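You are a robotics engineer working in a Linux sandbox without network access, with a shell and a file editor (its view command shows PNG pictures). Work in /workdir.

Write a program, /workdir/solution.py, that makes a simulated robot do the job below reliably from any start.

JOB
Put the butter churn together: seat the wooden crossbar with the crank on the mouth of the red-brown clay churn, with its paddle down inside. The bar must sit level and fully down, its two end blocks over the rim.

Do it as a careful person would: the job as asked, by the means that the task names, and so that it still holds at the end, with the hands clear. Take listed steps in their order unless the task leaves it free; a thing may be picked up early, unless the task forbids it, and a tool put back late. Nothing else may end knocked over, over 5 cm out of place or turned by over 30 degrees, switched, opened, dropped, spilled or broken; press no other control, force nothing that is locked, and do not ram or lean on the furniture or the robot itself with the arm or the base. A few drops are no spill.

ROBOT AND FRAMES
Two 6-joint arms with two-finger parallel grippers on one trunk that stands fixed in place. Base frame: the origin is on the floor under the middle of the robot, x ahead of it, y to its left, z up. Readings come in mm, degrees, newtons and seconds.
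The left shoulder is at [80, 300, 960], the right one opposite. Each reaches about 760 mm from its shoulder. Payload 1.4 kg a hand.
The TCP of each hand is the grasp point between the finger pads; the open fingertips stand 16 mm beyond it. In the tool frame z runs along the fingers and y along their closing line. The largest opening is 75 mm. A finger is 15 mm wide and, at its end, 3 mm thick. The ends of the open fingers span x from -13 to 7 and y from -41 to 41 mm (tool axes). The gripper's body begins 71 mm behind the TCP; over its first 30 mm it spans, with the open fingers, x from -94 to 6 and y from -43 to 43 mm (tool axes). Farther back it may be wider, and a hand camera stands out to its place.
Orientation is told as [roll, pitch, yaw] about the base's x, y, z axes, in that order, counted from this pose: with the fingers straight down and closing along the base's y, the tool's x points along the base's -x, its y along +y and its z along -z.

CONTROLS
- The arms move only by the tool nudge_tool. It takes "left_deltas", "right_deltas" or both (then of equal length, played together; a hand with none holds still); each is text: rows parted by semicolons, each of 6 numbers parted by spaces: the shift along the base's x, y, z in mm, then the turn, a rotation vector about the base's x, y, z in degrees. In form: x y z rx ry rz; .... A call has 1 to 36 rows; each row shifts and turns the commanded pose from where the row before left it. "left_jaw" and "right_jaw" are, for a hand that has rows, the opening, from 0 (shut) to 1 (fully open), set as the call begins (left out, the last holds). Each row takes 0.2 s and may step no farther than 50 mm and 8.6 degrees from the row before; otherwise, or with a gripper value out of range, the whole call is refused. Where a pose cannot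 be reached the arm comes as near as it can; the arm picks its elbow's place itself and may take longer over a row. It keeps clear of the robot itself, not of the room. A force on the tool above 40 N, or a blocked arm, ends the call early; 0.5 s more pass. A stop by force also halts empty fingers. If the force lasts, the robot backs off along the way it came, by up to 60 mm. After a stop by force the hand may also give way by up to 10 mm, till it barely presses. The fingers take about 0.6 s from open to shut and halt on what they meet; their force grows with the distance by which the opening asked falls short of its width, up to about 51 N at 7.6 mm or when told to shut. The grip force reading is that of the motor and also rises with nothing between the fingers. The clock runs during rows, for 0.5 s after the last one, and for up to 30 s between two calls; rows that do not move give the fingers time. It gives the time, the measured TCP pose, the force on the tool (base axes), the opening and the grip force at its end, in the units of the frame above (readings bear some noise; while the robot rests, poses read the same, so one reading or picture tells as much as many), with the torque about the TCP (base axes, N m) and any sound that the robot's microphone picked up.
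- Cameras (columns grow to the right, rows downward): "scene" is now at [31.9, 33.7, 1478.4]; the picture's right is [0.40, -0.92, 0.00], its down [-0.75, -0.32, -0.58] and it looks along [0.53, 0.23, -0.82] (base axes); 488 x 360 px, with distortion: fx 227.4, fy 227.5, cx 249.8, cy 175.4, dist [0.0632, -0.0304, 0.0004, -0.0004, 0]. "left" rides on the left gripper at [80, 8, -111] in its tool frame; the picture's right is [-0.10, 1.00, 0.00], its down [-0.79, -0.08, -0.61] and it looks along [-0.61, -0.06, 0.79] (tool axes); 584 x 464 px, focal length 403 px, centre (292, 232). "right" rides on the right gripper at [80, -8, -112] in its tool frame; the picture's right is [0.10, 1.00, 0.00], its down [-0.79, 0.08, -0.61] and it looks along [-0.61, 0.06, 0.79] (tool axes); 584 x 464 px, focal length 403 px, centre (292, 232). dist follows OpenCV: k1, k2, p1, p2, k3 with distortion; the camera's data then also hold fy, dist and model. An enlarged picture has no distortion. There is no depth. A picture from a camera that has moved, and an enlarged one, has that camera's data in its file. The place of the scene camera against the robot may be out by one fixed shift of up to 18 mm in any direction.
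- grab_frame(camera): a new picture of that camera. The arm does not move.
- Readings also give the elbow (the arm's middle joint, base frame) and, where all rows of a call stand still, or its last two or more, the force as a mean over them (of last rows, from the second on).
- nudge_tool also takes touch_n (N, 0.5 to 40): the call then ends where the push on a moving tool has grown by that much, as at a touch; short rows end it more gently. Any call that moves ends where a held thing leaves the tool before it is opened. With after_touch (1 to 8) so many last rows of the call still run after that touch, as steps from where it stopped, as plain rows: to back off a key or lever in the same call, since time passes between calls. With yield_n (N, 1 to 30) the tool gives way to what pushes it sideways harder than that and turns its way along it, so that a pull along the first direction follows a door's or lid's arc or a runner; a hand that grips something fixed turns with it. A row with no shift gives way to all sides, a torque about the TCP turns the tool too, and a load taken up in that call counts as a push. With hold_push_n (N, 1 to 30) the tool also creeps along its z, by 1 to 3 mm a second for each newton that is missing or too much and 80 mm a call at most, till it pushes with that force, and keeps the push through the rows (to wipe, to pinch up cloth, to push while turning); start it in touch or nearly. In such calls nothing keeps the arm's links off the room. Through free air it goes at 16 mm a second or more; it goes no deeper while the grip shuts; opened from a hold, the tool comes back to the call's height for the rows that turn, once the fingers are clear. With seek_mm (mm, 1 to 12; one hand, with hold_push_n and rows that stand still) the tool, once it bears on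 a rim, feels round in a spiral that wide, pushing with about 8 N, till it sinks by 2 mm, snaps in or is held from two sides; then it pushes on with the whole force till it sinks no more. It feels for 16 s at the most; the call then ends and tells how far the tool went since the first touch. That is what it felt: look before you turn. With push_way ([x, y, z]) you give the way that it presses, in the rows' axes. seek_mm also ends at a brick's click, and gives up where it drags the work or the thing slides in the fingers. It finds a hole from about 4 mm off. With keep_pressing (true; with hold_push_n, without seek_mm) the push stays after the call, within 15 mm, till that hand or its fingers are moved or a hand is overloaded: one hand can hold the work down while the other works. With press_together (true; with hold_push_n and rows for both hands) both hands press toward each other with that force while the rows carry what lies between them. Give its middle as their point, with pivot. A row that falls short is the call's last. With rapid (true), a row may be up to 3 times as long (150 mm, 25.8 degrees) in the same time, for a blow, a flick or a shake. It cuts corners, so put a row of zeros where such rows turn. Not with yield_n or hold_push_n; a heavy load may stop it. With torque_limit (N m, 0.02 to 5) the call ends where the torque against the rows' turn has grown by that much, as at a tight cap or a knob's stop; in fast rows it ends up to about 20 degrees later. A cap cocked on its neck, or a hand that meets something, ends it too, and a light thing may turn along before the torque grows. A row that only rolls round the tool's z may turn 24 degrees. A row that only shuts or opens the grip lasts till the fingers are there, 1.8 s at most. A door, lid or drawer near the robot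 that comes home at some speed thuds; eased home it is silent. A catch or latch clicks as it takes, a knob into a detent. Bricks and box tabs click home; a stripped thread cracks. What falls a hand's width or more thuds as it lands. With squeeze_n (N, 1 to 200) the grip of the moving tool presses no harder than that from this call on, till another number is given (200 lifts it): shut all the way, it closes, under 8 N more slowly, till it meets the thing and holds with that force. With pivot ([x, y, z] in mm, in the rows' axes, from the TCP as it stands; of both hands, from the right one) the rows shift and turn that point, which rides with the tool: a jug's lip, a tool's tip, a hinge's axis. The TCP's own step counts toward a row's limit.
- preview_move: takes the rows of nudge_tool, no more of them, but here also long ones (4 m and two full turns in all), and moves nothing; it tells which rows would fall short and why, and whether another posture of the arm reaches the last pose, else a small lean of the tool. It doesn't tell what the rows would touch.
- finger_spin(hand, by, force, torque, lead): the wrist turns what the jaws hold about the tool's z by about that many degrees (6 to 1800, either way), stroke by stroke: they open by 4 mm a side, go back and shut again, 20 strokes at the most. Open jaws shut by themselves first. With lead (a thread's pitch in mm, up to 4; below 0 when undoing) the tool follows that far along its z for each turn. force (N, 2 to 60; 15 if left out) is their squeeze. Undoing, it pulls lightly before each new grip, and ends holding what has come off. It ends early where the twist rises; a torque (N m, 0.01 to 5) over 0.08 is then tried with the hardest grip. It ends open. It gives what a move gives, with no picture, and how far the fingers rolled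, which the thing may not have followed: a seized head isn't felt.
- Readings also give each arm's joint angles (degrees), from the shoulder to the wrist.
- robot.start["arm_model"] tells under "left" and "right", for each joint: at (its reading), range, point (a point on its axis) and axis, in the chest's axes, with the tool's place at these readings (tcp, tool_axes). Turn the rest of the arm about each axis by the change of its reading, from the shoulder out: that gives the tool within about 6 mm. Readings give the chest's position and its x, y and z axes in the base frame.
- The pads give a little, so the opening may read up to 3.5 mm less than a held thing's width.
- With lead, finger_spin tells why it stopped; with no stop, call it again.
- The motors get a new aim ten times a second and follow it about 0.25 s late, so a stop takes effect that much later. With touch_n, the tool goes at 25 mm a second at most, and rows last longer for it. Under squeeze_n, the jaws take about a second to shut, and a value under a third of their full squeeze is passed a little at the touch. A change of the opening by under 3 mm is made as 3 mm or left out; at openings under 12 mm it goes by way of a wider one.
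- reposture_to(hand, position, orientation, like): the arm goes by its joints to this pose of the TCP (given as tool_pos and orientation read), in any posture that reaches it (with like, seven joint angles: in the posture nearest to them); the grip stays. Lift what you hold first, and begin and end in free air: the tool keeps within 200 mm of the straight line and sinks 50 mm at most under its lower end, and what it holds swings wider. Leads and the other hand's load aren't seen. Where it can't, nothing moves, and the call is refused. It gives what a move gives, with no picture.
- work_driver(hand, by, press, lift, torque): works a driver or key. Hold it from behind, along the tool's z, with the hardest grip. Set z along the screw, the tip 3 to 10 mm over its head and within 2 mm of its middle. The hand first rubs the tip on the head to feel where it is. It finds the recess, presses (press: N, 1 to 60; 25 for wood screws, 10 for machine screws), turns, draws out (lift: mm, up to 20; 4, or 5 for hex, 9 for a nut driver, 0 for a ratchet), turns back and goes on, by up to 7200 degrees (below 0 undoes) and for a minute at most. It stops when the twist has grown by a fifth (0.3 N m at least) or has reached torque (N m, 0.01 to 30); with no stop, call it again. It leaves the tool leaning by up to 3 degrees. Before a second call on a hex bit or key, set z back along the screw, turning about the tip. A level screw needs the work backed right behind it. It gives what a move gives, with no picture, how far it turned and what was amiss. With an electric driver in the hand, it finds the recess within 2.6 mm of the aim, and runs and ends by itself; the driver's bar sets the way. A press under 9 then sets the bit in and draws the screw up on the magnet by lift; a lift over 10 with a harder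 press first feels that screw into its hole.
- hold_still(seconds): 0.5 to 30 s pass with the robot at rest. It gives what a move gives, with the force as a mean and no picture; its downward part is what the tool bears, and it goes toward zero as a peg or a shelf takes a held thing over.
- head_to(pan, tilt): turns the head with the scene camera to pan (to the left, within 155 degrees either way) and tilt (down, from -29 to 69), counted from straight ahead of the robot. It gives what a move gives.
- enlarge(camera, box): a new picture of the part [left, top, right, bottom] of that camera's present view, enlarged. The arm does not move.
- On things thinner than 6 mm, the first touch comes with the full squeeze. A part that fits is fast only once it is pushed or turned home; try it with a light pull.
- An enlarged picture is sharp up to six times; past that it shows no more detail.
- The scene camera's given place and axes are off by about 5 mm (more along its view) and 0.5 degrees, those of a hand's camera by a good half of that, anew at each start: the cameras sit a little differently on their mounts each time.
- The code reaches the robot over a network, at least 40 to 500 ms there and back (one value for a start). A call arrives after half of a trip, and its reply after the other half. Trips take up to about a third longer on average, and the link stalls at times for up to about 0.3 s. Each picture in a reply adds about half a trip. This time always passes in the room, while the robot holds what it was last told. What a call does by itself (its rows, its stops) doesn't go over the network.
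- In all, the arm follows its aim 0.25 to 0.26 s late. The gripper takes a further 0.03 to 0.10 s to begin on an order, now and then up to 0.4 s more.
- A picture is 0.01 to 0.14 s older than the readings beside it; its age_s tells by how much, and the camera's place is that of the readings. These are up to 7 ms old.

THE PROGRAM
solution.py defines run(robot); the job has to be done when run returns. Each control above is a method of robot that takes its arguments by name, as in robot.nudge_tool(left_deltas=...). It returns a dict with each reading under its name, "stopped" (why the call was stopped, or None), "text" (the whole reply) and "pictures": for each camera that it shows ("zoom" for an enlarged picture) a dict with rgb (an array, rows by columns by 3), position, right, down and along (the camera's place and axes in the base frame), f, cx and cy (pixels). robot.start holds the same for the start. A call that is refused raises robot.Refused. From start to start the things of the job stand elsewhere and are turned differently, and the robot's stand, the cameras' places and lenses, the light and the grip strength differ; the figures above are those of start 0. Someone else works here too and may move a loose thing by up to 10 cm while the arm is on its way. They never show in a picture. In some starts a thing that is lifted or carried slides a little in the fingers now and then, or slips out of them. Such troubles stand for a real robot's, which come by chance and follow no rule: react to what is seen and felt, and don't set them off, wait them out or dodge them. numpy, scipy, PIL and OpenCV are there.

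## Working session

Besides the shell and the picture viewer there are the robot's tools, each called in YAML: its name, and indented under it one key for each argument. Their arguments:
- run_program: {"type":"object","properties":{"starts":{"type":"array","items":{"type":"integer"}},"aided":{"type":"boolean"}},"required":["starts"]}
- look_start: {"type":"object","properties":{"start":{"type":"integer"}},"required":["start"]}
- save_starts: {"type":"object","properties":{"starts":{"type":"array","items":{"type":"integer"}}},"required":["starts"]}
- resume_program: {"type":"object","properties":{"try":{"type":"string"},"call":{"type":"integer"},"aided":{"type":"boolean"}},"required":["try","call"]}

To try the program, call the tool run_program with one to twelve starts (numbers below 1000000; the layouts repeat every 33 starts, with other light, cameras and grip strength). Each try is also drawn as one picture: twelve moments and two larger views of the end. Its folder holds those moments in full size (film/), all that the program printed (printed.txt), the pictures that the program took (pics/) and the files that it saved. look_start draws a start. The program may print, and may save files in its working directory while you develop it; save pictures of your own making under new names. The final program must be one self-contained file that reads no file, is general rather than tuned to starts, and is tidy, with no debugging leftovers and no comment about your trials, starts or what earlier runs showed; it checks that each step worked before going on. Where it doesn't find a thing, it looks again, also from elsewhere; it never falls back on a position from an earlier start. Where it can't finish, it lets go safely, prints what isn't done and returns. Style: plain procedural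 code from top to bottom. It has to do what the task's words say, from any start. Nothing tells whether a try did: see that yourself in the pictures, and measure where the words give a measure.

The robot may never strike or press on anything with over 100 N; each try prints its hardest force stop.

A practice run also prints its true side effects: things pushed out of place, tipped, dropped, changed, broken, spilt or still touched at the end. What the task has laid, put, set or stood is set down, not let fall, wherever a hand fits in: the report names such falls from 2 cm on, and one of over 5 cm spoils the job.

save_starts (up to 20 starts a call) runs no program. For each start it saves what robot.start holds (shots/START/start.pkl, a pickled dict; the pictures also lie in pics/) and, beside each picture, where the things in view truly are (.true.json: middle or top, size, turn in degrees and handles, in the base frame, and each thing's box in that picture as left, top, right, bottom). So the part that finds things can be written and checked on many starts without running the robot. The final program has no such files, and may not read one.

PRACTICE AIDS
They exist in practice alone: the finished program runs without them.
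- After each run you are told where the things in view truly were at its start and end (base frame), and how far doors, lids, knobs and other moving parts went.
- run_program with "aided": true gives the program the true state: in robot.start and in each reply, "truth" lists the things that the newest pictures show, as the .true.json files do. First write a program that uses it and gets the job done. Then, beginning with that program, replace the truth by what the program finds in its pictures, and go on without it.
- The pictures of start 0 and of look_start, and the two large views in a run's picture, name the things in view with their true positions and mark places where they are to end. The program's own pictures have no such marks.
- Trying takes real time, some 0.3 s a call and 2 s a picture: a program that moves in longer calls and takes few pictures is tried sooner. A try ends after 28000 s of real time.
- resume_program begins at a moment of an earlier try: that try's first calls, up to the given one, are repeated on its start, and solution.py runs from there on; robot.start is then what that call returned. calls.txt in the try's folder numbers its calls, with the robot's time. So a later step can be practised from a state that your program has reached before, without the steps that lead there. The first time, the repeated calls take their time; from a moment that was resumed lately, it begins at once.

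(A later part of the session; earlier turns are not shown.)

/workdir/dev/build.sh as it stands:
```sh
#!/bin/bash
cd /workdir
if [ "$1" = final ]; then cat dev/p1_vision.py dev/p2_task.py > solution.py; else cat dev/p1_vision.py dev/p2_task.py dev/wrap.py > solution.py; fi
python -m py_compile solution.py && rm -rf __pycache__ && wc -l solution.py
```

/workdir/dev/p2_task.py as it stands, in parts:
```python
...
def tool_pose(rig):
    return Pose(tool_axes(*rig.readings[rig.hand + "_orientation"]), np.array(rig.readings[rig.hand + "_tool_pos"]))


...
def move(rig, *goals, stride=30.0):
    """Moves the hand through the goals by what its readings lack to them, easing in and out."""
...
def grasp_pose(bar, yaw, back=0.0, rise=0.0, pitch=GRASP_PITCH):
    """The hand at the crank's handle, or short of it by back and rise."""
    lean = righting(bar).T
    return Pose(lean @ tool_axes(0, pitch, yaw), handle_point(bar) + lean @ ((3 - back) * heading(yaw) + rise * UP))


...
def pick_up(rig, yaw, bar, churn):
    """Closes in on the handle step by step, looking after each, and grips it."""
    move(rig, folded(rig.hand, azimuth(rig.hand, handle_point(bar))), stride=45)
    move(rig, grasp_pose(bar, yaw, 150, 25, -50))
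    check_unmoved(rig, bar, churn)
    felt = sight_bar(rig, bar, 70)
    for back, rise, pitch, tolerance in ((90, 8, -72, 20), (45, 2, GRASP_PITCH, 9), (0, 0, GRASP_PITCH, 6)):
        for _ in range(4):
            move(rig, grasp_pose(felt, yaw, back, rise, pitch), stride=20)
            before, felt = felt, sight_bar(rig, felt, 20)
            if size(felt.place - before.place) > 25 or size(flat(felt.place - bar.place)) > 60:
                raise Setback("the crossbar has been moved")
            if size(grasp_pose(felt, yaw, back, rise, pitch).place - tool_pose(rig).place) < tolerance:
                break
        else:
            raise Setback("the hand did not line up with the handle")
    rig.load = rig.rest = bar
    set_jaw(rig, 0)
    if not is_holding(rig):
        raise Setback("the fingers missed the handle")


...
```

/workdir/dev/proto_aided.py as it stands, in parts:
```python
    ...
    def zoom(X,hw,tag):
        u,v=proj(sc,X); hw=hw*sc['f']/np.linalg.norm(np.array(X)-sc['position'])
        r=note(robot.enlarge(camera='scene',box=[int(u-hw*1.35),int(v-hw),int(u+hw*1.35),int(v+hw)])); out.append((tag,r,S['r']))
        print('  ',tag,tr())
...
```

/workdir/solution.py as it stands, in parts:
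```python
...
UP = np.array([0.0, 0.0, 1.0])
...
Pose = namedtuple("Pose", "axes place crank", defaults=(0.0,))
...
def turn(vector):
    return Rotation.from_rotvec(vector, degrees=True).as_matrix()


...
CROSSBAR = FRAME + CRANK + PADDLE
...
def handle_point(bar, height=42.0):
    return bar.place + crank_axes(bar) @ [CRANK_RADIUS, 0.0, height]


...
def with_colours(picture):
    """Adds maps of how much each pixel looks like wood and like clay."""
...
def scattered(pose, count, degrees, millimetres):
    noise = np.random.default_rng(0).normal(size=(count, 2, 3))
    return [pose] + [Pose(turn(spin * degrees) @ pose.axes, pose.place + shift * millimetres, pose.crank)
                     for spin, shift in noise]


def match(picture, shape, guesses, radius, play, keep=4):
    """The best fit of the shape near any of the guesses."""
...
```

run_program:
  starts: [53,54,55,56,57,58,59,60,61,62,63,64]
  aided: false

```text
start 53: the program ran to its end; ended at 86 s after 49 calls; force stops 0; side effects: none; picture: runs/021_start53/film.png
truly, at the start (base frame, mm): churn crossbar middle [630.0, 100.0, 933.0], turned -180.0 degrees; churn crank middle [609.0, 100.0, 905.0], turned to 0.0 degrees (shut 0.0, open 360.0); butter churn middle [657.0, -138.0, 876.0], turned -111.0 degrees; batter cup middle [799.0, 270.0, 838.0], turned 170.0 degrees; beetroot middle [800.0, -330.0, 826.0], turned -24.0 degrees; linen top drawer middle [671.0, -450.0, 606.0], slid to 0.0 (shut 0.0, open 360.0)
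truly, at the end (base frame, mm): churn crossbar middle [659.0, -140.0, 947.0], turned 169.0 degrees
truly, parts that move: churn crank turns from 0 (shut) to 360 (open) degrees: 0 at the start, -0.3 to 0.1 on the way, -0.3 at the end; linen top drawer slides from 0 (shut) to 360 (open) mm: 0 at the start, 0 to 0 on the way, 0 at the end
The crossbar sits level on the churn with its paddle inside.

start 54: the program ran to its end; ended at 75 s after 49 calls; force stops 0; side effects: none; picture: runs/021_start54/film.png
truly, at the start (base frame, mm): churn crossbar middle [630.0, 150.0, 933.0], turned -180.0 degrees; churn crank middle [609.0, 150.0, 905.0], turned to 0.0 degrees (shut 0.0, open 360.0); butter churn middle [575.0, -219.0, 876.0], turned -124.0 degrees; batter cup middle [799.0, 320.0, 838.0], turned 170.0 degrees
truly, at the end (base frame, mm): churn crossbar middle [575.0, -218.0, 947.0], turned 159.0 degrees; churn crank middle [556.0, -210.0, 918.0], turned to -0.1 degrees (shut 0.0, open 360.0); butter churn middle [575.0, -219.0, 876.0], turned -124.0 degrees
truly, parts that move: churn crank turns from 0 (shut) to 360 (open) degrees: 0 at the start, -0.2 to 0 on the way, -0.1 at the end
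The crossbar sits level on the churn with its paddle inside.

start 55: the program ran to its end; ended at 78 s after 49 calls; force stops 0; side effects: none; picture: runs/021_start55/film.png
truly, at the start (base frame, mm): churn crossbar middle [630.0, 150.0, 933.0], turned -180.0 degrees; butter churn middle [588.0, -167.0, 876.0], turned 114.0 degrees; churn crank middle [609.0, 150.0, 905.0], turned to 0.0 degrees (shut 0.0, open 360.0); linen top drawer middle [671.0, -400.0, 606.0], slid to 0.0 (shut 0.0, open 360.0); batter cup middle [799.0, 320.0, 838.0], turned 170.0 degrees; beetroot middle [800.0, -280.0, 826.0], turned -24.0 degrees; peanut bowl middle [821.0, -411.0, 821.0], turned -36.0 degrees
truly, at the end (base frame, mm): churn crossbar middle [587.0, -167.0, 947.0], turned 165.0 degrees; churn crank middle [567.0, -161.0, 918.0], turned to -0.1 degrees (shut 0.0, open 360.0); butter churn middle [588.0, -167.0, 876.0], turned 114.0 degrees
truly, parts that move: churn crank turns from 0 (shut) to 360 (open) degrees: 0 at the start, -0.2 to 0 on the way, -0.1 at the end; linen top drawer slides from 0 (shut) to 360 (open) mm: 0 at the start, 0 to 0 on the way, 0 at the end
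The crossbar sits level on the churn with its paddle inside.

start 56: the program ran to its end; ended at 88 s after 49 calls; force stops 0; side effects: none; picture: runs/021_start56/film.png
truly, at the start (base frame, mm): churn crossbar middle [630.0, 100.0, 933.0], turned -180.0 degrees; butter churn middle [643.0, -154.0, 876.0], turned 22.0 degrees; churn crank middle [609.0, 100.0, 905.0], turned to 0.0 degrees (shut 0.0, open 360.0); batter cup middle [799.0, 270.0, 838.0], turned 170.0 degrees; beetroot middle [800.0, -330.0, 826.0], turned -24.0 degrees; linen top drawer middle [671.0, -450.0, 606.0], slid to 0.0 (shut 0.0, open 360.0)
truly, at the end (base frame, mm): churn crossbar middle [643.0, -156.0, 947.0], turned 168.0 degrees; churn crank middle [622.0, -151.0, 918.0], turned to -0.3 degrees (shut 0.0, open 360.0)
truly, parts that move: churn crank turns from 0 (shut) to 360 (open) degrees: 0 at the start, -0.3 to 0 on the way, -0.3 at the end; linen top drawer slides from 0 (shut) to 360 (open) mm: 0 at the start, 0 to 0 on the way, 0 at the end
The crossbar sits level on the churn with its paddle inside.

start 57: the program ran to its end; ended at 71 s after 49 calls; force stops 0; side effects: none; picture: runs/021_start57/film.png
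truly, at the start (base frame, mm): churn crossbar middle [630.0, 100.0, 933.0], turned -180.0 degrees; butter churn middle [647.0, -231.0, 876.0], turned -179.0 degrees; churn crank middle [609.0, 100.0, 905.0], turned to 0.0 degrees (shut 0.0, open 360.0); batter cup middle [799.0, 270.0, 838.0], turned 170.0 degrees; linen top drawer middle [671.0, -450.0, 606.0], slid to 0.0 (shut 0.0, open 360.0)
truly, at the end (base frame, mm): churn crossbar middle [649.0, -233.0, 947.0], turned 161.0 degrees; churn crank middle [629.0, -226.0, 918.0], turned to -0.2 degrees (shut 0.0, open 360.0); butter churn middle [647.0, -231.0, 876.0], turned -179.0 degrees
truly, parts that move: churn crank turns from 0 (shut) to 360 (open) degrees: 0 at the start, -0.2 to 0 on the way, -0.2 at the end; linen top drawer slides from 0 (shut) to 360 (open) mm: 0 at the start, 0 to 0 on the way, 0 at the end
The crossbar sits level on the churn with its paddle inside.

start 58: the program ran to its end; ended at 79 s after 49 calls; force stops 0; side effects: none; picture: runs/021_start58/film.png
truly, at the start (base frame, mm): churn crossbar middle [680.0, 150.0, 933.0], turned -180.0 degrees; butter churn middle [635.0, -186.0, 876.0], turned 77.0 degrees; churn crank middle [659.0, 150.0, 905.0], turned to 0.0 degrees (shut 0.0, open 360.0); linen top drawer middle [721.0, -400.0, 606.0], slid to 0.0 (shut 0.0, open 360.0)
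truly, at the end (base frame, mm): churn crossbar middle [636.0, -186.0, 947.0], turned 164.0 degrees; churn crank middle [616.0, -180.0, 918.0], turned to -0.3 degrees (shut 0.0, open 360.0); butter churn middle [635.0, -186.0, 876.0], turned 77.0 degrees
truly, parts that move: churn crank turns from 0 (shut) to 360 (open) degrees: 0 at the start, -0.4 to 0 on the way, -0.3 at the end; linen top drawer slides from 0 (shut) to 360 (open) mm: 0 at the start, 0 to 0 on the way, 0 at the end
The crossbar sits level on the churn with its paddle inside.

start 59: the program ran to its end; ended at 66 s after 47 calls; force stops 0; side effects: none; picture: runs/021_start59/film.png
truly, at the start (base frame, mm): churn crossbar middle [630.0, 100.0, 933.0], turned -180.0 degrees; butter churn middle [593.0, -236.0, 876.0], turned 148.0 degrees; churn crank middle [609.0, 100.0, 905.0], turned to 0.0 degrees (shut 0.0, open 360.0); batter cup middle [799.0, 270.0, 838.0], turned 170.0 degrees; linen top drawer middle [671.0, -450.0, 606.0], slid to 0.0 (shut 0.0, open 360.0)
truly, at the end (base frame, mm): churn crossbar middle [593.0, -236.0, 947.0], turned 161.0 degrees; churn crank middle [573.0, -230.0, 918.0], turned to 0.1 degrees (shut 0.0, open 360.0); butter churn middle [593.0, -236.0, 876.0], turned 148.0 degrees
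truly, parts that move: churn crank turns from 0 (shut) to 360 (open) degrees: 0 at the start, -0.1 to 0.1 on the way, 0.1 at the end; linen top drawer slides from 0 (shut) to 360 (open) mm: 0 at the start, 0 to 0 on the way, 0 at the end
The crossbar sits level on the churn with its paddle inside.

start 60: the program ran to its end; ended at 68 s after 49 calls; force stops 0; side effects: none; picture: runs/021_start60/film.png
truly, at the start (base frame, mm): churn crossbar middle [680.0, 150.0, 933.0], turned -180.0 degrees; butter churn middle [623.0, -139.0, 876.0], turned -125.0 degrees; churn crank middle [659.0, 150.0, 905.0], turned to 0.0 degrees (shut 0.0, open 360.0); linen top drawer middle [721.0, -400.0, 606.0], slid to 0.0 (shut 0.0, open 360.0)
truly, at the end (base frame, mm): churn crossbar middle [621.0, -140.0, 947.0], turned 170.0 degrees; churn crank middle [601.0, -137.0, 918.0], turned to 0.0 degrees (shut 0.0, open 360.0)
truly, parts that move: churn crank turns from 0 (shut) to 360 (open) degrees: 0 at the start, -0.2 to 0 on the way, 0 at the end; linen top drawer slides from 0 (shut) to 360 (open) mm: 0 at the start, 0 to 0 on the way, 0 at the end
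The crossbar sits level on the churn with its paddle inside.

start 61: the program ran to its end; ended at 67 s after 49 calls; force stops 0; side effects: none; picture: runs/021_start61/film.png
truly, at the start (base frame, mm): churn crossbar middle [680.0, 150.0, 933.0], turned -180.0 degrees; churn crank middle [659.0, 150.0, 905.0], turned to 0.0 degrees (shut 0.0, open 360.0); butter churn middle [650.0, -102.0, 876.0], turned 83.0 degrees; linen top drawer middle [721.0, -400.0, 606.0], slid to 0.0 (shut 0.0, open 360.0)
truly, at the end (base frame, mm): churn crossbar middle [648.0, -103.0, 947.0], turned 173.0 degrees
truly, parts that move: churn crank turns from 0 (shut) to 360 (open) degrees: 0 at the start, -0.2 to 0 on the way, -0.1 at the end; linen top drawer slides from 0 (shut) to 360 (open) mm: 0 at the start, 0 to 0 on the way, 0 at the end
The crossbar sits level on the churn with its paddle inside.

start 62: the program ran to its end; ended at 70 s after 49 calls; force stops 0; side effects: none; picture: runs/021_start62/film.png
truly, at the start (base frame, mm): churn crossbar middle [680.0, 150.0, 933.0], turned -180.0 degrees; butter churn middle [631.0, -211.0, 876.0], turned 91.0 degrees; churn crank middle [659.0, 150.0, 905.0], turned to 0.0 degrees (shut 0.0, open 360.0); linen top drawer middle [721.0, -400.0, 606.0], slid to 0.0 (shut 0.0, open 360.0)
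truly, at the end (base frame, mm): churn crossbar middle [631.0, -213.0, 947.0], turned 166.0 degrees; churn crank middle [611.0, -208.0, 918.0], turned to 0.1 degrees (shut 0.0, open 360.0); butter churn middle [631.0, -211.0, 876.0], turned 91.0 degrees
truly, parts that move: churn crank turns from 0 (shut) to 360 (open) degrees: 0 at the start, 0 to 0.1 on the way, 0.1 at the end; linen top drawer slides from 0 (shut) to 360 (open) mm: 0 at the start, 0 to 0 on the way, 0 at the end
The crossbar sits level on the churn with its paddle inside.

start 63: the program ran to its end; ended at 81 s after 47 calls; force stops 0; side effects: none; picture: runs/021_start63/film.png
truly, at the start (base frame, mm): churn crossbar middle [630.0, 150.0, 933.0], turned -180.0 degrees; butter churn middle [596.0, -211.0, 876.0], turned 102.0 degrees; churn crank middle [609.0, 150.0, 905.0], turned to 0.0 degrees (shut 0.0, open 360.0); linen top drawer middle [671.0, -400.0, 606.0], slid to 0.0 (shut 0.0, open 360.0); batter cup middle [799.0, 320.0, 838.0], turned 170.0 degrees; peanut bowl middle [821.0, -411.0, 821.0], turned -36.0 degrees
truly, at the end (base frame, mm): churn crossbar middle [596.0, -214.0, 947.0], turned 159.0 degrees; churn crank middle [576.0, -206.0, 918.0], turned to -0.9 degrees (shut 0.0, open 360.0); butter churn middle [596.0, -211.0, 876.0], turned 102.0 degrees
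truly, parts that move: churn crank turns from 0 (shut) to 360 (open) degrees: 0 at the start, -0.9 to 0 on the way, -0.9 at the end; linen top drawer slides from 0 (shut) to 360 (open) mm: 0 at the start, 0 to 0 on the way, 0 at the end
The crossbar sits level on the churn with its paddle inside.

start 64: the program ran to its end; ended at 93 s after 49 calls; force stops 0; side effects: none; picture: runs/021_start64/film.png
truly, at the start (base frame, mm): churn crossbar middle [680.0, 100.0, 933.0], turned -180.0 degrees; butter churn middle [627.0, -174.0, 876.0], turned -17.0 degrees; churn crank middle [659.0, 100.0, 905.0], turned to 0.0 degrees (shut 0.0, open 360.0)
truly, at the end (base frame, mm): churn crossbar middle [625.0, -173.0, 947.0], turned 171.0 degrees; churn crank middle [604.0, -170.0, 918.0], turned to 0.3 degrees (shut 0.0, open 360.0); butter churn middle [627.0, -174.0, 876.0], turned -17.0 degrees
truly, parts that move: churn crank turns from 0 (shut) to 360 (open) degrees: 0 at the start, 0 to 0.3 on the way, 0.3 at the end
The crossbar sits level on the churn with its paddle inside.
```

run_program:
  starts: [1007,2513,7741,19086,40322,88159,123457,271828,314159,577215,765432,999983]
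  aided: false

```text
start 1007: the program ran to its end; ended at 128 s after 75 calls; force stops 0; side effects: none; picture: runs/022_start1007/film.png
truly, at the start (base frame, mm): churn crossbar middle [630.0, 150.0, 933.0], turned -180.0 degrees; churn crank middle [609.0, 150.0, 905.0], turned to 0.0 degrees (shut 0.0, open 360.0); butter churn middle [620.0, -91.0, 876.0], turned 57.0 degrees; linen top drawer middle [671.0, -400.0, 606.0], slid to 0.0 (shut 0.0, open 360.0); batter cup middle [799.0, 320.0, 838.0], turned 170.0 degrees; beetroot middle [800.0, -280.0, 826.0], turned -24.0 degrees; peanut bowl middle [821.0, -411.0, 821.0], turned -36.0 degrees
truly, at the end (base frame, mm): churn crossbar middle [623.0, -92.0, 947.0], turned 173.0 degrees
truly, parts that move: churn crank turns from 0 (shut) to 360 (open) degrees: 0 at the start, 0 to 0.7 on the way, 0.7 at the end; linen top drawer slides from 0 (shut) to 360 (open) mm: 0 at the start, 0 to 0 on the way, 0 at the end
Setback: the hand did not line up with the handle.
The crossbar sits level on the churn with its paddle inside.

start 2513: the program ran to its end; ended at 81 s after 49 calls; force stops 0; side effects: none; picture: runs/022_start2513/film.png
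truly, at the start (base frame, mm): churn crossbar middle [680.0, 100.0, 933.0], turned -180.0 degrees; butter churn middle [679.0, -133.0, 876.0], turned -36.0 degrees; churn crank middle [659.0, 100.0, 905.0], turned to 0.0 degrees (shut 0.0, open 360.0)
truly, at the end (base frame, mm): churn crossbar middle [682.0, -133.0, 947.0], turned 172.0 degrees
truly, parts that move: churn crank turns from 0 (shut) to 360 (open) degrees: 0 at the start, -0.1 to 0 on the way, -0 at the end
The crossbar sits level on the churn with its paddle inside.

start 7741: the program ran to its end; ended at 75 s after 51 calls; force stops 0; side effects: none; picture: runs/022_start7741/film.png
truly, at the start (base frame, mm): churn crossbar middle [630.0, 150.0, 933.0], turned -180.0 degrees; churn crank middle [609.0, 150.0, 905.0], turned to 0.0 degrees (shut 0.0, open 360.0); butter churn middle [633.0, -65.0, 876.0], turned 104.0 degrees; linen top drawer middle [671.0, -400.0, 606.0], slid to 0.0 (shut 0.0, open 360.0); batter cup middle [799.0, 320.0, 838.0], turned 170.0 degrees; beetroot middle [800.0, -280.0, 826.0], turned -24.0 degrees; peanut bowl middle [821.0, -411.0, 821.0], turned -36.0 degrees
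truly, at the end (base frame, mm): churn crossbar middle [634.0, -68.0, 947.0], turned 174.0 degrees
truly, parts that move: churn crank turns from 0 (shut) to 360 (open) degrees: 0 at the start, 0 to 0.6 on the way, 0.3 at the end; linen top drawer slides from 0 (shut) to 360 (open) mm: 0 at the start, 0 to 0 on the way, 0 at the end
The crossbar sits level on the churn with its paddle inside.

start 19086: the program ran to its end; ended at 95 s after 49 calls; force stops 0; side effects: none; picture: runs/022_start19086/film.png
truly, at the start (base frame, mm): churn crossbar middle [630.0, 100.0, 933.0], turned -180.0 degrees; butter churn middle [611.0, -244.0, 876.0], turned -120.0 degrees; churn crank middle [609.0, 100.0, 905.0], turned to 0.0 degrees (shut 0.0, open 360.0); batter cup middle [799.0, 270.0, 838.0], turned 170.0 degrees; linen top drawer middle [671.0, -450.0, 606.0], slid to 0.0 (shut 0.0, open 360.0)
truly, at the end (base frame, mm): churn crossbar middle [612.0, -245.0, 947.0], turned 161.0 degrees; churn crank middle [592.0, -238.0, 918.0], turned to 0.1 degrees (shut 0.0, open 360.0); butter churn middle [611.0, -244.0, 876.0], turned -120.0 degrees
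truly, parts that move: churn crank turns from 0 (shut) to 360 (open) degrees: 0 at the start, 0 to 0.1 on the way, 0.1 at the end; linen top drawer slides from 0 (shut) to 360 (open) mm: 0 at the start, 0 to 0 on the way, 0 at the end
The crossbar sits level on the churn with its paddle inside.

start 40322: the program ran to its end; ended at 73 s after 49 calls; force stops 0; side effects: none; picture: runs/022_start40322/film.png
truly, at the start (base frame, mm): churn crossbar middle [680.0, 150.0, 933.0], turned -180.0 degrees; butter churn middle [631.0, -211.0, 876.0], turned 91.0 degrees; churn crank middle [659.0, 150.0, 905.0], turned to 0.0 degrees (shut 0.0, open 360.0); linen top drawer middle [721.0, -400.0, 606.0], slid to 0.0 (shut 0.0, open 360.0)
truly, at the end (base frame, mm): churn crossbar middle [631.0, -211.0, 947.0], turned 165.0 degrees; churn crank middle [611.0, -206.0, 918.0], turned to -0.2 degrees (shut 0.0, open 360.0); butter churn middle [631.0, -211.0, 876.0], turned 91.0 degrees
truly, parts that move: churn crank turns from 0 (shut) to 360 (open) degrees: 0 at the start, -0.4 to 0.2 on the way, -0.2 at the end; linen top drawer slides from 0 (shut) to 360 (open) mm: 0 at the start, 0 to 0 on the way, 0 at the end
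The crossbar sits level on the churn with its paddle inside.

start 88159: the program ran to its end; ended at 73 s after 51 calls; force stops 0; side effects: none; picture: runs/022_start88159/film.png
truly, at the start (base frame, mm): churn crossbar middle [680.0, 200.0, 933.0], turned -180.0 degrees; churn crank middle [659.0, 200.0, 905.0], turned to 0.0 degrees (shut 0.0, open 360.0); butter churn middle [631.0, -81.0, 876.0], turned -151.0 degrees; linen top drawer middle [721.0, -350.0, 606.0], slid to 0.0 (shut 0.0, open 360.0)
truly, at the end (base frame, mm): churn crossbar middle [629.0, -82.0, 947.0], turned 143.0 degrees
truly, parts that move: churn crank turns from 0 (shut) to 360 (open) degrees: 0 at the start, -0.3 to 0 on the way, -0.3 at the end; linen top drawer slides from 0 (shut) to 360 (open) mm: 0 at the start, 0 to 0 on the way, 0 at the end
The crossbar sits level on the churn with its paddle inside.

start 123457: the program ran to its end; ended at 74 s after 47 calls; force stops 0; side effects: none; picture: runs/022_start123457/film.png
truly, at the start (base frame, mm): churn crossbar middle [630.0, 200.0, 933.0], turned -180.0 degrees; churn crank middle [609.0, 200.0, 905.0], turned to 0.0 degrees (shut 0.0, open 360.0); butter churn middle [562.0, -56.0, 876.0], turned 173.0 degrees; linen top drawer middle [671.0, -350.0, 606.0], slid to 0.0 (shut 0.0, open 360.0); beetroot middle [800.0, -230.0, 826.0], turned -24.0 degrees; batter cup middle [799.0, 370.0, 838.0], turned 170.0 degrees; peanut bowl middle [821.0, -361.0, 821.0], turned -36.0 degrees
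truly, at the end (base frame, mm): churn crossbar middle [557.0, -54.0, 947.0], turned 145.0 degrees
truly, parts that move: churn crank turns from 0 (shut) to 360 (open) degrees: 0 at the start, 0 to 0.8 on the way, 0.8 at the end; linen top drawer slides from 0 (shut) to 360 (open) mm: 0 at the start, 0 to 0 on the way, 0 at the end
The crossbar sits level on the churn with its paddle inside.

start 271828: the program ran to its end; ended at 72 s after 47 calls; force stops 0; side effects: none; picture: runs/022_start271828/film.png
truly, at the start (base frame, mm): churn crossbar middle [680.0, 150.0, 933.0], turned -180.0 degrees; butter churn middle [644.0, -199.0, 876.0], turned 141.0 degrees; churn crank middle [659.0, 150.0, 905.0], turned to 0.0 degrees (shut 0.0, open 360.0); linen top drawer middle [721.0, -400.0, 606.0], slid to 0.0 (shut 0.0, open 360.0)
truly, at the end (base frame, mm): churn crossbar middle [645.0, -200.0, 947.0], turned 165.0 degrees; churn crank middle [625.0, -195.0, 918.0], turned to 0.2 degrees (shut 0.0, open 360.0); butter churn middle [644.0, -199.0, 876.0], turned 141.0 degrees
truly, parts that move: churn crank turns from 0 (shut) to 360 (open) degrees: 0 at the start, 0 to 0.2 on the way, 0.2 at the end; linen top drawer slides from 0 (shut) to 360 (open) mm: 0 at the start, 0 to 0 on the way, 0 at the end
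The crossbar sits level on the churn with its paddle inside.

start 314159: the program ran to its end; ended at 76 s after 49 calls; force stops 0; side effects: none; picture: runs/022_start314159/film.png
truly, at the start (base frame, mm): churn crossbar middle [680.0, 150.0, 933.0], turned -180.0 degrees; churn crank middle [659.0, 150.0, 905.0], turned to 0.0 degrees (shut 0.0, open 360.0); butter churn middle [712.0, -30.0, 876.0], turned 178.0 degrees; linen top drawer middle [721.0, -400.0, 606.0], slid to 0.0 (shut 0.0, open 360.0)
truly, at the end (base frame, mm): churn crossbar middle [715.0, -30.0, 947.0], turned 177.0 degrees
truly, parts that move: churn crank turns from 0 (shut) to 360 (open) degrees: 0 at the start, -0.5 to 0 on the way, -0.4 at the end; linen top drawer slides from 0 (shut) to 360 (open) mm: 0 at the start, 0 to 0 on the way, 0 at the end
The crossbar sits level on the churn with its paddle inside.

start 577215: the program ran to its end; ended at 80 s after 49 calls; force stops 0; side effects: none; picture: runs/022_start577215/film.png
truly, at the start (base frame, mm): churn crossbar middle [630.0, 100.0, 933.0], turned -180.0 degrees; butter churn middle [611.0, -244.0, 876.0], turned -120.0 degrees; churn crank middle [609.0, 100.0, 905.0], turned to 0.0 degrees (shut 0.0, open 360.0); batter cup middle [799.0, 270.0, 838.0], turned 170.0 degrees; linen top drawer middle [671.0, -450.0, 606.0], slid to 0.0 (shut 0.0, open 360.0)
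truly, at the end (base frame, mm): churn crossbar middle [611.0, -246.0, 947.0], turned 162.0 degrees; churn crank middle [591.0, -239.0, 918.0], turned to -0.2 degrees (shut 0.0, open 360.0); butter churn middle [611.0, -244.0, 876.0], turned -120.0 degrees
truly, parts that move: churn crank turns from 0 (shut) to 360 (open) degrees: 0 at the start, -0.2 to 0.2 on the way, -0.2 at the end; linen top drawer slides from 0 (shut) to 360 (open) mm: 0 at the start, 0 to 0 on the way, 0 at the end
The crossbar sits level on the churn with its paddle inside.

start 765432: the program ran to its end; ended at 77 s after 47 calls; force stops 0; side effects: none; picture: runs/022_start765432/film.png
truly, at the start (base frame, mm): churn crossbar middle [630.0, 150.0, 933.0], turned -180.0 degrees; butter churn middle [596.0, -211.0, 876.0], turned 102.0 degrees; churn crank middle [609.0, 150.0, 905.0], turned to 0.0 degrees (shut 0.0, open 360.0); linen top drawer middle [671.0, -400.0, 606.0], slid to 0.0 (shut 0.0, open 360.0); batter cup middle [799.0, 320.0, 838.0], turned 170.0 degrees; peanut bowl middle [821.0, -411.0, 821.0], turned -36.0 degrees
truly, at the end (base frame, mm): churn crossbar middle [597.0, -212.0, 947.0], turned 161.0 degrees; churn crank middle [576.0, -205.0, 918.0], turned to 0.0 degrees (shut 0.0, open 360.0); butter churn middle [596.0, -211.0, 876.0], turned 102.0 degrees
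truly, parts that move: churn crank turns from 0 (shut) to 360 (open) degrees: 0 at the start, 0 to 0.5 on the way, 0 at the end; linen top drawer slides from 0 (shut) to 360 (open) mm: 0 at the start, 0 to 0 on the way, 0 at the end
The crossbar sits level on the churn with its paddle inside.

start 999983: the program ran to its end; ended at 69 s after 47 calls; force stops 0; side effects: none; picture: runs/022_start999983/film.png
truly, at the start (base frame, mm): churn crossbar middle [630.0, 150.0, 933.0], turned -180.0 degrees; churn crank middle [609.0, 150.0, 905.0], turned to 0.0 degrees (shut 0.0, open 360.0); butter churn middle [620.0, -91.0, 876.0], turned 57.0 degrees; linen top drawer middle [671.0, -400.0, 606.0], slid to 0.0 (shut 0.0, open 360.0); batter cup middle [799.0, 320.0, 838.0], turned 170.0 degrees; beetroot middle [800.0, -280.0, 826.0], turned -24.0 degrees; peanut bowl middle [821.0, -411.0, 821.0], turned -36.0 degrees
truly, at the end (base frame, mm): churn crossbar middle [620.0, -92.0, 947.0], turned 172.0 degrees
truly, parts that move: churn crank turns from 0 (shut) to 360 (open) degrees: 0 at the start, -0.7 to 0.1 on the way, -0.7 at the end; linen top drawer slides from 0 (shut) to 360 (open) mm: 0 at the start, 0 to 0 on the way, 0 at the end
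The crossbar sits level on the churn with its paddle inside.
```

```bash
cd /workdir && ls runs/022_start1007 | head; sed -n '10,36p' runs/022_start1007/calls.txt | cut -c1-220
```

```text
calls.txt
film
film.png
pics
printed.txt
solution.py
10 15.4 s enlarge
11 20.0 s nudge_tool
12 23.6 s nudge_tool
13 23.9 s enlarge
14 24.7 s grab_frame
15 27.1 s nudge_tool
16 27.4 s grab_frame
17 29.7 s nudge_tool
18 30.0 s grab_frame
19 32.4 s nudge_tool
20 32.7 s grab_frame
21 34.8 s nudge_tool
22 35.2 s grab_frame
23 37.3 s nudge_tool
24 37.6 s grab_frame
25 39.7 s nudge_tool
26 40.0 s grab_frame
27 41.9 s nudge_tool
28 43.2 s hold_still
29 45.4 s nudge_tool
30 47.7 s nudge_tool
31 51.5 s nudge_tool
32 55.6 s nudge_tool
33 56.9 s head_to
34 57.3 s grab_frame
35 57.8 s enlarge
36 58.5 s enlarge
```

```bash
cd /workdir && cp solution.py dev/final_v1.py && ls runs/022_start1007/pics | head -30 | tr '\n' ' '; python - <<'E'
import json,glob,numpy as np
from PIL import Image
exec(open('/workdir/solution.py').read())
np.set_printoptions(precision=1,suppress=True)
fs=sorted(glob.glob('/workdir/runs/022_start1007/pics/*right.png'))
def load(f):
    j=json.load(open(f[:-4]+'.json')); j=j.get('camera',j) if not 'position' in j else j
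    p={k:(np.array(v) if isinstance(v,list) else v) for k,v in j.items()}; p['rgb']=np.array(Image.open(f).convert('RGB')); return with_colours(p)
felt=Pose(turn(180*UP),np.array([630.,150,940]),0.); sp=70
for f in fs[1:]:
    p=load(f)
    if 'prev' in globals() and int(f.split('/')[-1][:3])-prev>3: felt=Pose(turn(180*UP),np.array([630.,150,940]),0.); sp=70
    prev=int(f.split('/')[-1][:3])
    fit=match(p,CROSSBAR,scattered(felt,50,1+sp/30,sp/6),sp,(2+sp/10,2+sp/10,sp/2,2)); felt=fit.pose; sp=20
    print(f.split('/')[-1],'cam',p['position'],'handle',handle_point(felt),'handle-cam',handle_point(felt)-p['position'],round(fit.length))
E
```

```text
000_left.json 000_left.png 000_right.json 000_right.png 000_scene.json 000_scene.png 007_scene.json 007_scene.png 008_zoom.json 008_zoom.png 009_zoom.json 009_zoom.png 010_zoom.json 010_zoom.png 011_zoom.json 011_zoom.png 015_zoom.json 015_zoom.png 016_right.json 016_right.png 019_right.json 019_right.png 021_right.json 021_right.png 024_right.json 024_right.png 026_right.json 026_right.png 028_right.json 028_right.png 016_right.png cam [ 376.1  -42.9 1023.9] handle [571.3 149.8 983.1] handle-cam [195.2 192.7 -40.8] 881
019_right.png cam [413.5   1.8 951.2] handle [568.8 151.5 983. ] handle-cam [155.3 149.7  31.8] 1015
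021_right.png cam [448.7  43.4 908.8] handle [568.8 150.7 983.6] handle-cam [120.1 107.3  74.8] 942
024_right.png cam [486.1  75.8 915.8] handle [568.  150.  983.2] handle-cam [81.9 74.2 67.4] 1001
026_right.png cam [486.2  75.1 915.2] handle [568.5 149.4 983.2] handle-cam [82.3 74.3 68. ] 1007
028_right.png cam [483.3  71.4 907.5] handle [570.9 147.9 984. ] handle-cam [87.6 76.5 76.5] 1101
031_right.png cam [483.   69.2 906.7] handle [571.  147.5 984.1] handle-cam [88.  78.3 77.4] 1115
051_right.png cam [ 375.2  -45.1 1022.9] handle [572.  149.1 983.2] handle-cam [196.8 194.2 -39.7] 871
054_right.png cam [414.2   3.5 950.2] handle [569.3 150.9 982.8] handle-cam [155.1 147.4  32.6] 1000
056_right.png cam [449.3  41.1 908.3] handle [568.8 150.5 983.7] handle-cam [119.5 109.4  75.4] 1045
059_right.png cam [486.3  74.5 915.7] handle [567.7 150.5 983.2] handle-cam [81.4 76.  67.5] 1010
```

```bash
cd /workdir && python - <<'E'
p='dev/p2_task.py'
s=open(p).read()
def rep(a,b):
    global s
    assert s.count(a)==1,a
    s=s.replace(a,b)
rep('''        for _ in range(4):
            move(rig, grasp_pose(felt, yaw, back, rise, pitch), stride=20)''','''        for leeway in (0, 1, 2, 3, 3):
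            move(rig, grasp_pose(felt, yaw, back, rise, pitch), stride=20)''')
rep('''tool_pose(rig).place) < tolerance:''','''tool_pose(rig).place) < tolerance + leeway:''')
open(p,'w').write(s)
E
dev/build.sh final; awk 'length>120{print FILENAME": "FNR": "length}' solution.py; grep -nE "open\(|pickle|truth|print\(" solution.py
```

```text
735 solution.py
721:                print("The crossbar sits level on the churn with its paddle inside.")
732:            print(f"Setback: {setback}.")
735:    print("Not done: the crossbar is not seated on the churn.")
```

run_program:
  starts: [65,66,67,68,69,70,71,72,73,74,75,76]
  aided: false

```text
start 65: the program ran to its end; ended at 89 s after 49 calls; force stops 0; side effects: none; picture: runs/023_start65/film.png
truly, at the start (base frame, mm): churn crossbar middle [680.0, 150.0, 933.0], turned -180.0 degrees; churn crank middle [659.0, 150.0, 905.0], turned to 0.0 degrees (shut 0.0, open 360.0); butter churn middle [712.0, -30.0, 876.0], turned 178.0 degrees; linen top drawer middle [721.0, -400.0, 606.0], slid to 0.0 (shut 0.0, open 360.0)
truly, at the end (base frame, mm): churn crossbar middle [708.0, -32.0, 947.0], turned -180.0 degrees
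truly, parts that move: churn crank turns from 0 (shut) to 360 (open) degrees: 0 at the start, -0.4 to 0 on the way, -0.4 at the end; linen top drawer slides from 0 (shut) to 360 (open) mm: 0 at the start, 0 to 0 on the way, 0 at the end
The crossbar sits level on the churn with its paddle inside.

start 66: the program ran to its end; ended at 73 s after 49 calls; force stops 0; side effects: none; picture: runs/023_start66/film.png
truly, at the start (base frame, mm): churn crossbar middle [630.0, 150.0, 933.0], turned -180.0 degrees; churn crank middle [609.0, 150.0, 905.0], turned to 0.0 degrees (shut 0.0, open 360.0); butter churn middle [655.0, -36.0, 876.0], turned 105.0 degrees; linen top drawer middle [671.0, -400.0, 606.0], slid to 0.0 (shut 0.0, open 360.0); batter cup middle [799.0, 320.0, 838.0], turned 170.0 degrees; beetroot middle [800.0, -280.0, 826.0], turned -24.0 degrees; peanut bowl middle [821.0, -411.0, 821.0], turned -36.0 degrees
truly, at the end (base frame, mm): churn crossbar middle [655.0, -36.0, 947.0], turned 176.0 degrees
truly, parts that move: churn crank turns from 0 (shut) to 360 (open) degrees: 0 at the start, -0.4 to 0 on the way, -0.4 at the end; linen top drawer slides from 0 (shut) to 360 (open) mm: 0 at the start, 0 to 0 on the way, 0 at the end
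The crossbar sits level on the churn with its paddle inside.

start 67: the program ran to its end; ended at 87 s after 49 calls; force stops 0; side effects: none; picture: runs/023_start67/film.png
truly, at the start (base frame, mm): churn crossbar middle [630.0, 150.0, 933.0], turned -180.0 degrees; butter churn middle [574.0, -156.0, 876.0], turned 92.0 degrees; churn crank middle [609.0, 150.0, 905.0], turned to 0.0 degrees (shut 0.0, open 360.0); linen top drawer middle [671.0, -400.0, 606.0], slid to 0.0 (shut 0.0, open 360.0); batter cup middle [799.0, 320.0, 838.0], turned 170.0 degrees; beetroot middle [800.0, -280.0, 826.0], turned -24.0 degrees; peanut bowl middle [821.0, -411.0, 821.0], turned -36.0 degrees
truly, at the end (base frame, mm): churn crossbar middle [572.0, -156.0, 947.0], turned 169.0 degrees; churn crank middle [551.0, -152.0, 918.0], turned to -0.1 degrees (shut 0.0, open 360.0); butter churn middle [574.0, -156.0, 876.0], turned 92.0 degrees
truly, parts that move: churn crank turns from 0 (shut) to 360 (open) degrees: 0 at the start, -0.1 to 0.3 on the way, -0.1 at the end; linen top drawer slides from 0 (shut) to 360 (open) mm: 0 at the start, 0 to 0 on the way, 0 at the end
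The crossbar sits level on the churn with its paddle inside.

start 68: the program ran to its end; ended at 79 s after 47 calls; force stops 0; side effects: none; picture: runs/023_start68/film.png
truly, at the start (base frame, mm): churn crossbar middle [630.0, 100.0, 933.0], turned -180.0 degrees; churn crank middle [609.0, 100.0, 905.0], turned to 0.0 degrees (shut 0.0, open 360.0); butter churn middle [620.0, -83.0, 876.0], turned -85.0 degrees; batter cup middle [799.0, 270.0, 838.0], turned 170.0 degrees; beetroot middle [800.0, -330.0, 826.0], turned -24.0 degrees; linen top drawer middle [671.0, -450.0, 606.0], slid to 0.0 (shut 0.0, open 360.0)
truly, at the end (base frame, mm): churn crossbar middle [619.0, -83.0, 947.0], turned -165.0 degrees
truly, parts that move: churn crank turns from 0 (shut) to 360 (open) degrees: 0 at the start, -0.1 to 0 on the way, -0.1 at the end; linen top drawer slides from 0 (shut) to 360 (open) mm: 0 at the start, 0 to 0 on the way, 0 at the end
The crossbar sits level on the churn with its paddle inside.

start 69: the program ran to its end; ended at 83 s after 49 calls; force stops 0; side effects: none; picture: runs/023_start69/film.png
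truly, at the start (base frame, mm): churn crossbar middle [680.0, 150.0, 933.0], turned -180.0 degrees; churn crank middle [659.0, 150.0, 905.0], turned to 0.0 degrees (shut 0.0, open 360.0); butter churn middle [635.0, -87.0, 876.0], turned -170.0 degrees; linen top drawer middle [721.0, -400.0, 606.0], slid to 0.0 (shut 0.0, open 360.0)
truly, at the end (base frame, mm): churn crossbar middle [634.0, -87.0, 947.0], turned 149.0 degrees
truly, parts that move: churn crank turns from 0 (shut) to 360 (open) degrees: 0 at the start, -0.3 to 0.4 on the way, -0.3 at the end; linen top drawer slides from 0 (shut) to 360 (open) mm: 0 at the start, 0 to 0 on the way, 0 at the end
The crossbar sits level on the churn with its paddle inside.

start 70: the program ran to its end; ended at 69 s after 47 calls; force stops 0; side effects: none; picture: runs/023_start70/film.png
truly, at the start (base frame, mm): churn crossbar middle [630.0, 200.0, 933.0], turned -180.0 degrees; churn crank middle [609.0, 200.0, 905.0], turned to 0.0 degrees (shut 0.0, open 360.0); butter churn middle [562.0, -56.0, 876.0], turned 173.0 degrees; linen top drawer middle [671.0, -350.0, 606.0], slid to 0.0 (shut 0.0, open 360.0); beetroot middle [800.0, -230.0, 826.0], turned -24.0 degrees; batter cup middle [799.0, 370.0, 838.0], turned 170.0 degrees; peanut bowl middle [821.0, -361.0, 821.0], turned -36.0 degrees
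truly, at the end (base frame, mm): churn crossbar middle [560.0, -56.0, 947.0], turned 145.0 degrees
truly, parts that move: churn crank turns from 0 (shut) to 360 (open) degrees: 0 at the start, 0 to 0.3 on the way, 0.3 at the end; linen top drawer slides from 0 (shut) to 360 (open) mm: 0 at the start, 0 to 0 on the way, 0 at the end
The crossbar sits level on the churn with its paddle inside.

start 71: the program ran to its end; ended at 79 s after 53 calls; force stops 0; side effects: none; picture: runs/023_start71/film.png
truly, at the start (base frame, mm): churn crossbar middle [680.0, 100.0, 933.0], turned -180.0 degrees; butter churn middle [679.0, -133.0, 876.0], turned -36.0 degrees; churn crank middle [659.0, 100.0, 905.0], turned to 0.0 degrees (shut 0.0, open 360.0)
truly, at the end (base frame, mm): churn crossbar middle [679.0, -135.0, 947.0], turned 172.0 degrees
truly, parts that move: churn crank turns from 0 (shut) to 360 (open) degrees: 0 at the start, 0 to 0.4 on the way, 0.4 at the end
The crossbar sits level on the churn with its paddle inside.

start 72: the program ran to its end; ended at 70 s after 51 calls; force stops 0; side effects: none; picture: runs/023_start72/film.png
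truly, at the start (base frame, mm): churn crossbar middle [630.0, 100.0, 933.0], turned -180.0 degrees; butter churn middle [578.0, -119.0, 876.0], turned 58.0 degrees; churn crank middle [609.0, 100.0, 905.0], turned to 0.0 degrees (shut 0.0, open 360.0); beetroot middle [800.0, -330.0, 826.0], turned -24.0 degrees; batter cup middle [799.0, 270.0, 838.0], turned 170.0 degrees; linen top drawer middle [671.0, -450.0, 606.0], slid to 0.0 (shut 0.0, open 360.0)
truly, at the end (base frame, mm): churn crossbar middle [574.0, -118.0, 947.0], turned -178.0 degrees; churn crank middle [553.0, -119.0, 918.0], turned to 0.0 degrees (shut 0.0, open 360.0); butter churn middle [578.0, -119.0, 876.0], turned 58.0 degrees
truly, parts that move: churn crank turns from 0 (shut) to 360 (open) degrees: 0 at the start, -0.3 to 0 on the way, 0 at the end; linen top drawer slides from 0 (shut) to 360 (open) mm: 0 at the start, 0 to 0 on the way, 0 at the end
The crossbar sits level on the churn with its paddle inside.

start 73: the program ran to its end; ended at 75 s after 49 calls; force stops 0; side effects: none; picture: runs/023_start73/film.png
truly, at the start (base frame, mm): churn crossbar middle [680.0, 150.0, 933.0], turned -180.0 degrees; butter churn middle [644.0, -199.0, 876.0], turned 141.0 degrees; churn crank middle [659.0, 150.0, 905.0], turned to 0.0 degrees (shut 0.0, open 360.0); linen top drawer middle [721.0, -400.0, 606.0], slid to 0.0 (shut 0.0, open 360.0)
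truly, at the end (base frame, mm): churn crossbar middle [645.0, -201.0, 947.0], turned 163.0 degrees; churn crank middle [625.0, -194.0, 918.0], turned to -0.2 degrees (shut 0.0, open 360.0); butter churn middle [644.0, -199.0, 876.0], turned 141.0 degrees
truly, parts that move: churn crank turns from 0 (shut) to 360 (open) degrees: 0 at the start, -0.2 to 0 on the way, -0.2 at the end; linen top drawer slides from 0 (shut) to 360 (open) mm: 0 at the start, 0 to 0 on the way, 0 at the end
The crossbar sits level on the churn with its paddle inside.

start 74: the program ran to its end; ended at 73 s after 49 calls; force stops 0; side effects: none; picture: runs/023_start74/film.png
truly, at the start (base frame, mm): churn crossbar middle [630.0, 150.0, 933.0], turned -180.0 degrees; churn crank middle [609.0, 150.0, 905.0], turned to 0.0 degrees (shut 0.0, open 360.0); butter churn middle [640.0, -52.0, 876.0], turned -121.0 degrees; linen top drawer middle [671.0, -400.0, 606.0], slid to 0.0 (shut 0.0, open 360.0); beetroot middle [800.0, -280.0, 826.0], turned -24.0 degrees; batter cup middle [799.0, 320.0, 838.0], turned 170.0 degrees; peanut bowl middle [821.0, -411.0, 821.0], turned -36.0 degrees
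truly, at the end (base frame, mm): churn crossbar middle [642.0, -53.0, 947.0], turned 177.0 degrees
truly, parts that move: churn crank turns from 0 (shut) to 360 (open) degrees: 0 at the start, 0 to 0.4 on the way, 0.4 at the end; linen top drawer slides from 0 (shut) to 360 (open) mm: 0 at the start, 0 to 0 on the way, 0 at the end
The crossbar sits level on the churn with its paddle inside.

start 75: the program ran to its end; ended at 72 s after 49 calls; force stops 0; side effects: none; picture: runs/023_start75/film.png
truly, at the start (base frame, mm): churn crossbar middle [630.0, 150.0, 933.0], turned -180.0 degrees; churn crank middle [609.0, 150.0, 905.0], turned to 0.0 degrees (shut 0.0, open 360.0); butter churn middle [645.0, -65.0, 876.0], turned 72.0 degrees; linen top drawer middle [671.0, -400.0, 606.0], slid to 0.0 (shut 0.0, open 360.0); batter cup middle [799.0, 320.0, 838.0], turned 170.0 degrees; beetroot middle [800.0, -280.0, 826.0], turned -24.0 degrees; peanut bowl middle [821.0, -411.0, 821.0], turned -36.0 degrees
truly, at the end (base frame, mm): churn crossbar middle [645.0, -65.0, 947.0], turned 175.0 degrees
truly, parts that move: churn crank turns from 0 (shut) to 360 (open) degrees: 0 at the start, -0.1 to 0 on the way, -0 at the end; linen top drawer slides from 0 (shut) to 360 (open) mm: 0 at the start, 0 to 0 on the way, 0 at the end
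The crossbar sits level on the churn with its paddle inside.

start 76: the program ran to its end; ended at 71 s after 49 calls; force stops 0; side effects: none; picture: runs/023_start76/film.png
truly, at the start (base frame, mm): churn crossbar middle [680.0, 150.0, 933.0], turned -180.0 degrees; churn crank middle [659.0, 150.0, 905.0], turned to 0.0 degrees (shut 0.0, open 360.0); butter churn middle [685.0, -36.0, 876.0], turned 101.0 degrees; linen top drawer middle [721.0, -400.0, 606.0], slid to 0.0 (shut 0.0, open 360.0)
truly, at the end (base frame, mm): churn crossbar middle [685.0, -38.0, 947.0], turned 176.0 degrees
truly, parts that move: churn crank turns from 0 (shut) to 360 (open) degrees: 0 at the start, -0.4 to 0 on the way, -0.1 at the end; linen top drawer slides from 0 (shut) to 360 (open) mm: 0 at the start, 0 to 0 on the way, 0 at the end
The crossbar sits level on the churn with its paddle inside.
```

```bash
cd /workdir && cmp solution.py runs/023_start76/solution.py && echo same && python - <<'E'
import glob
from PIL import Image, ImageDraw
W=Image.new('RGB',(4*330,3*244))
for i,s in enumerate(range(65,77)):
    f=sorted(glob.glob(f'runs/023_start{s}/pics/*zoom.png'))[-1]
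    im=Image.open(f).convert('RGB').resize((330,244)); ImageDraw.Draw(im).text((5,5),str(s),fill='yellow')
    W.paste(im,(i%4*330,i//4*244))
W.save('pics/final_ends.png')
E
```

```text
same
```

View /workdir/pics/final_ends.png

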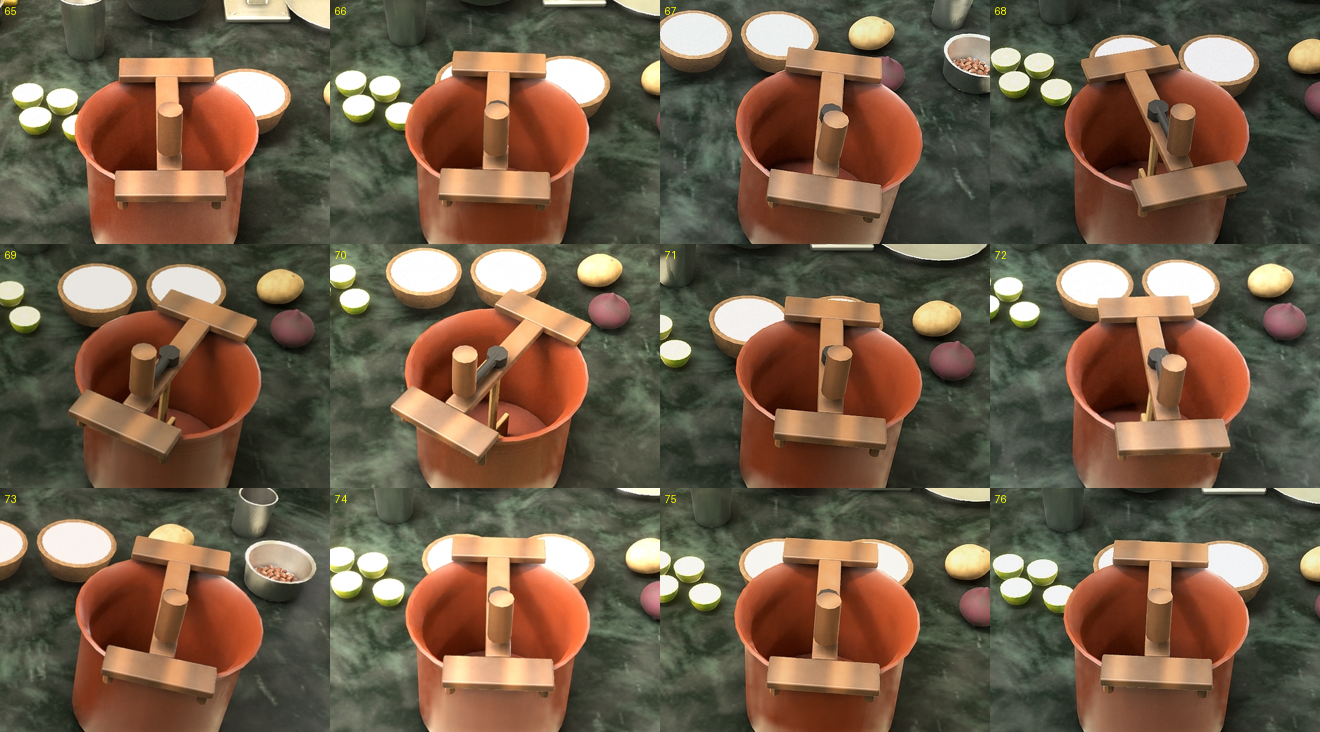

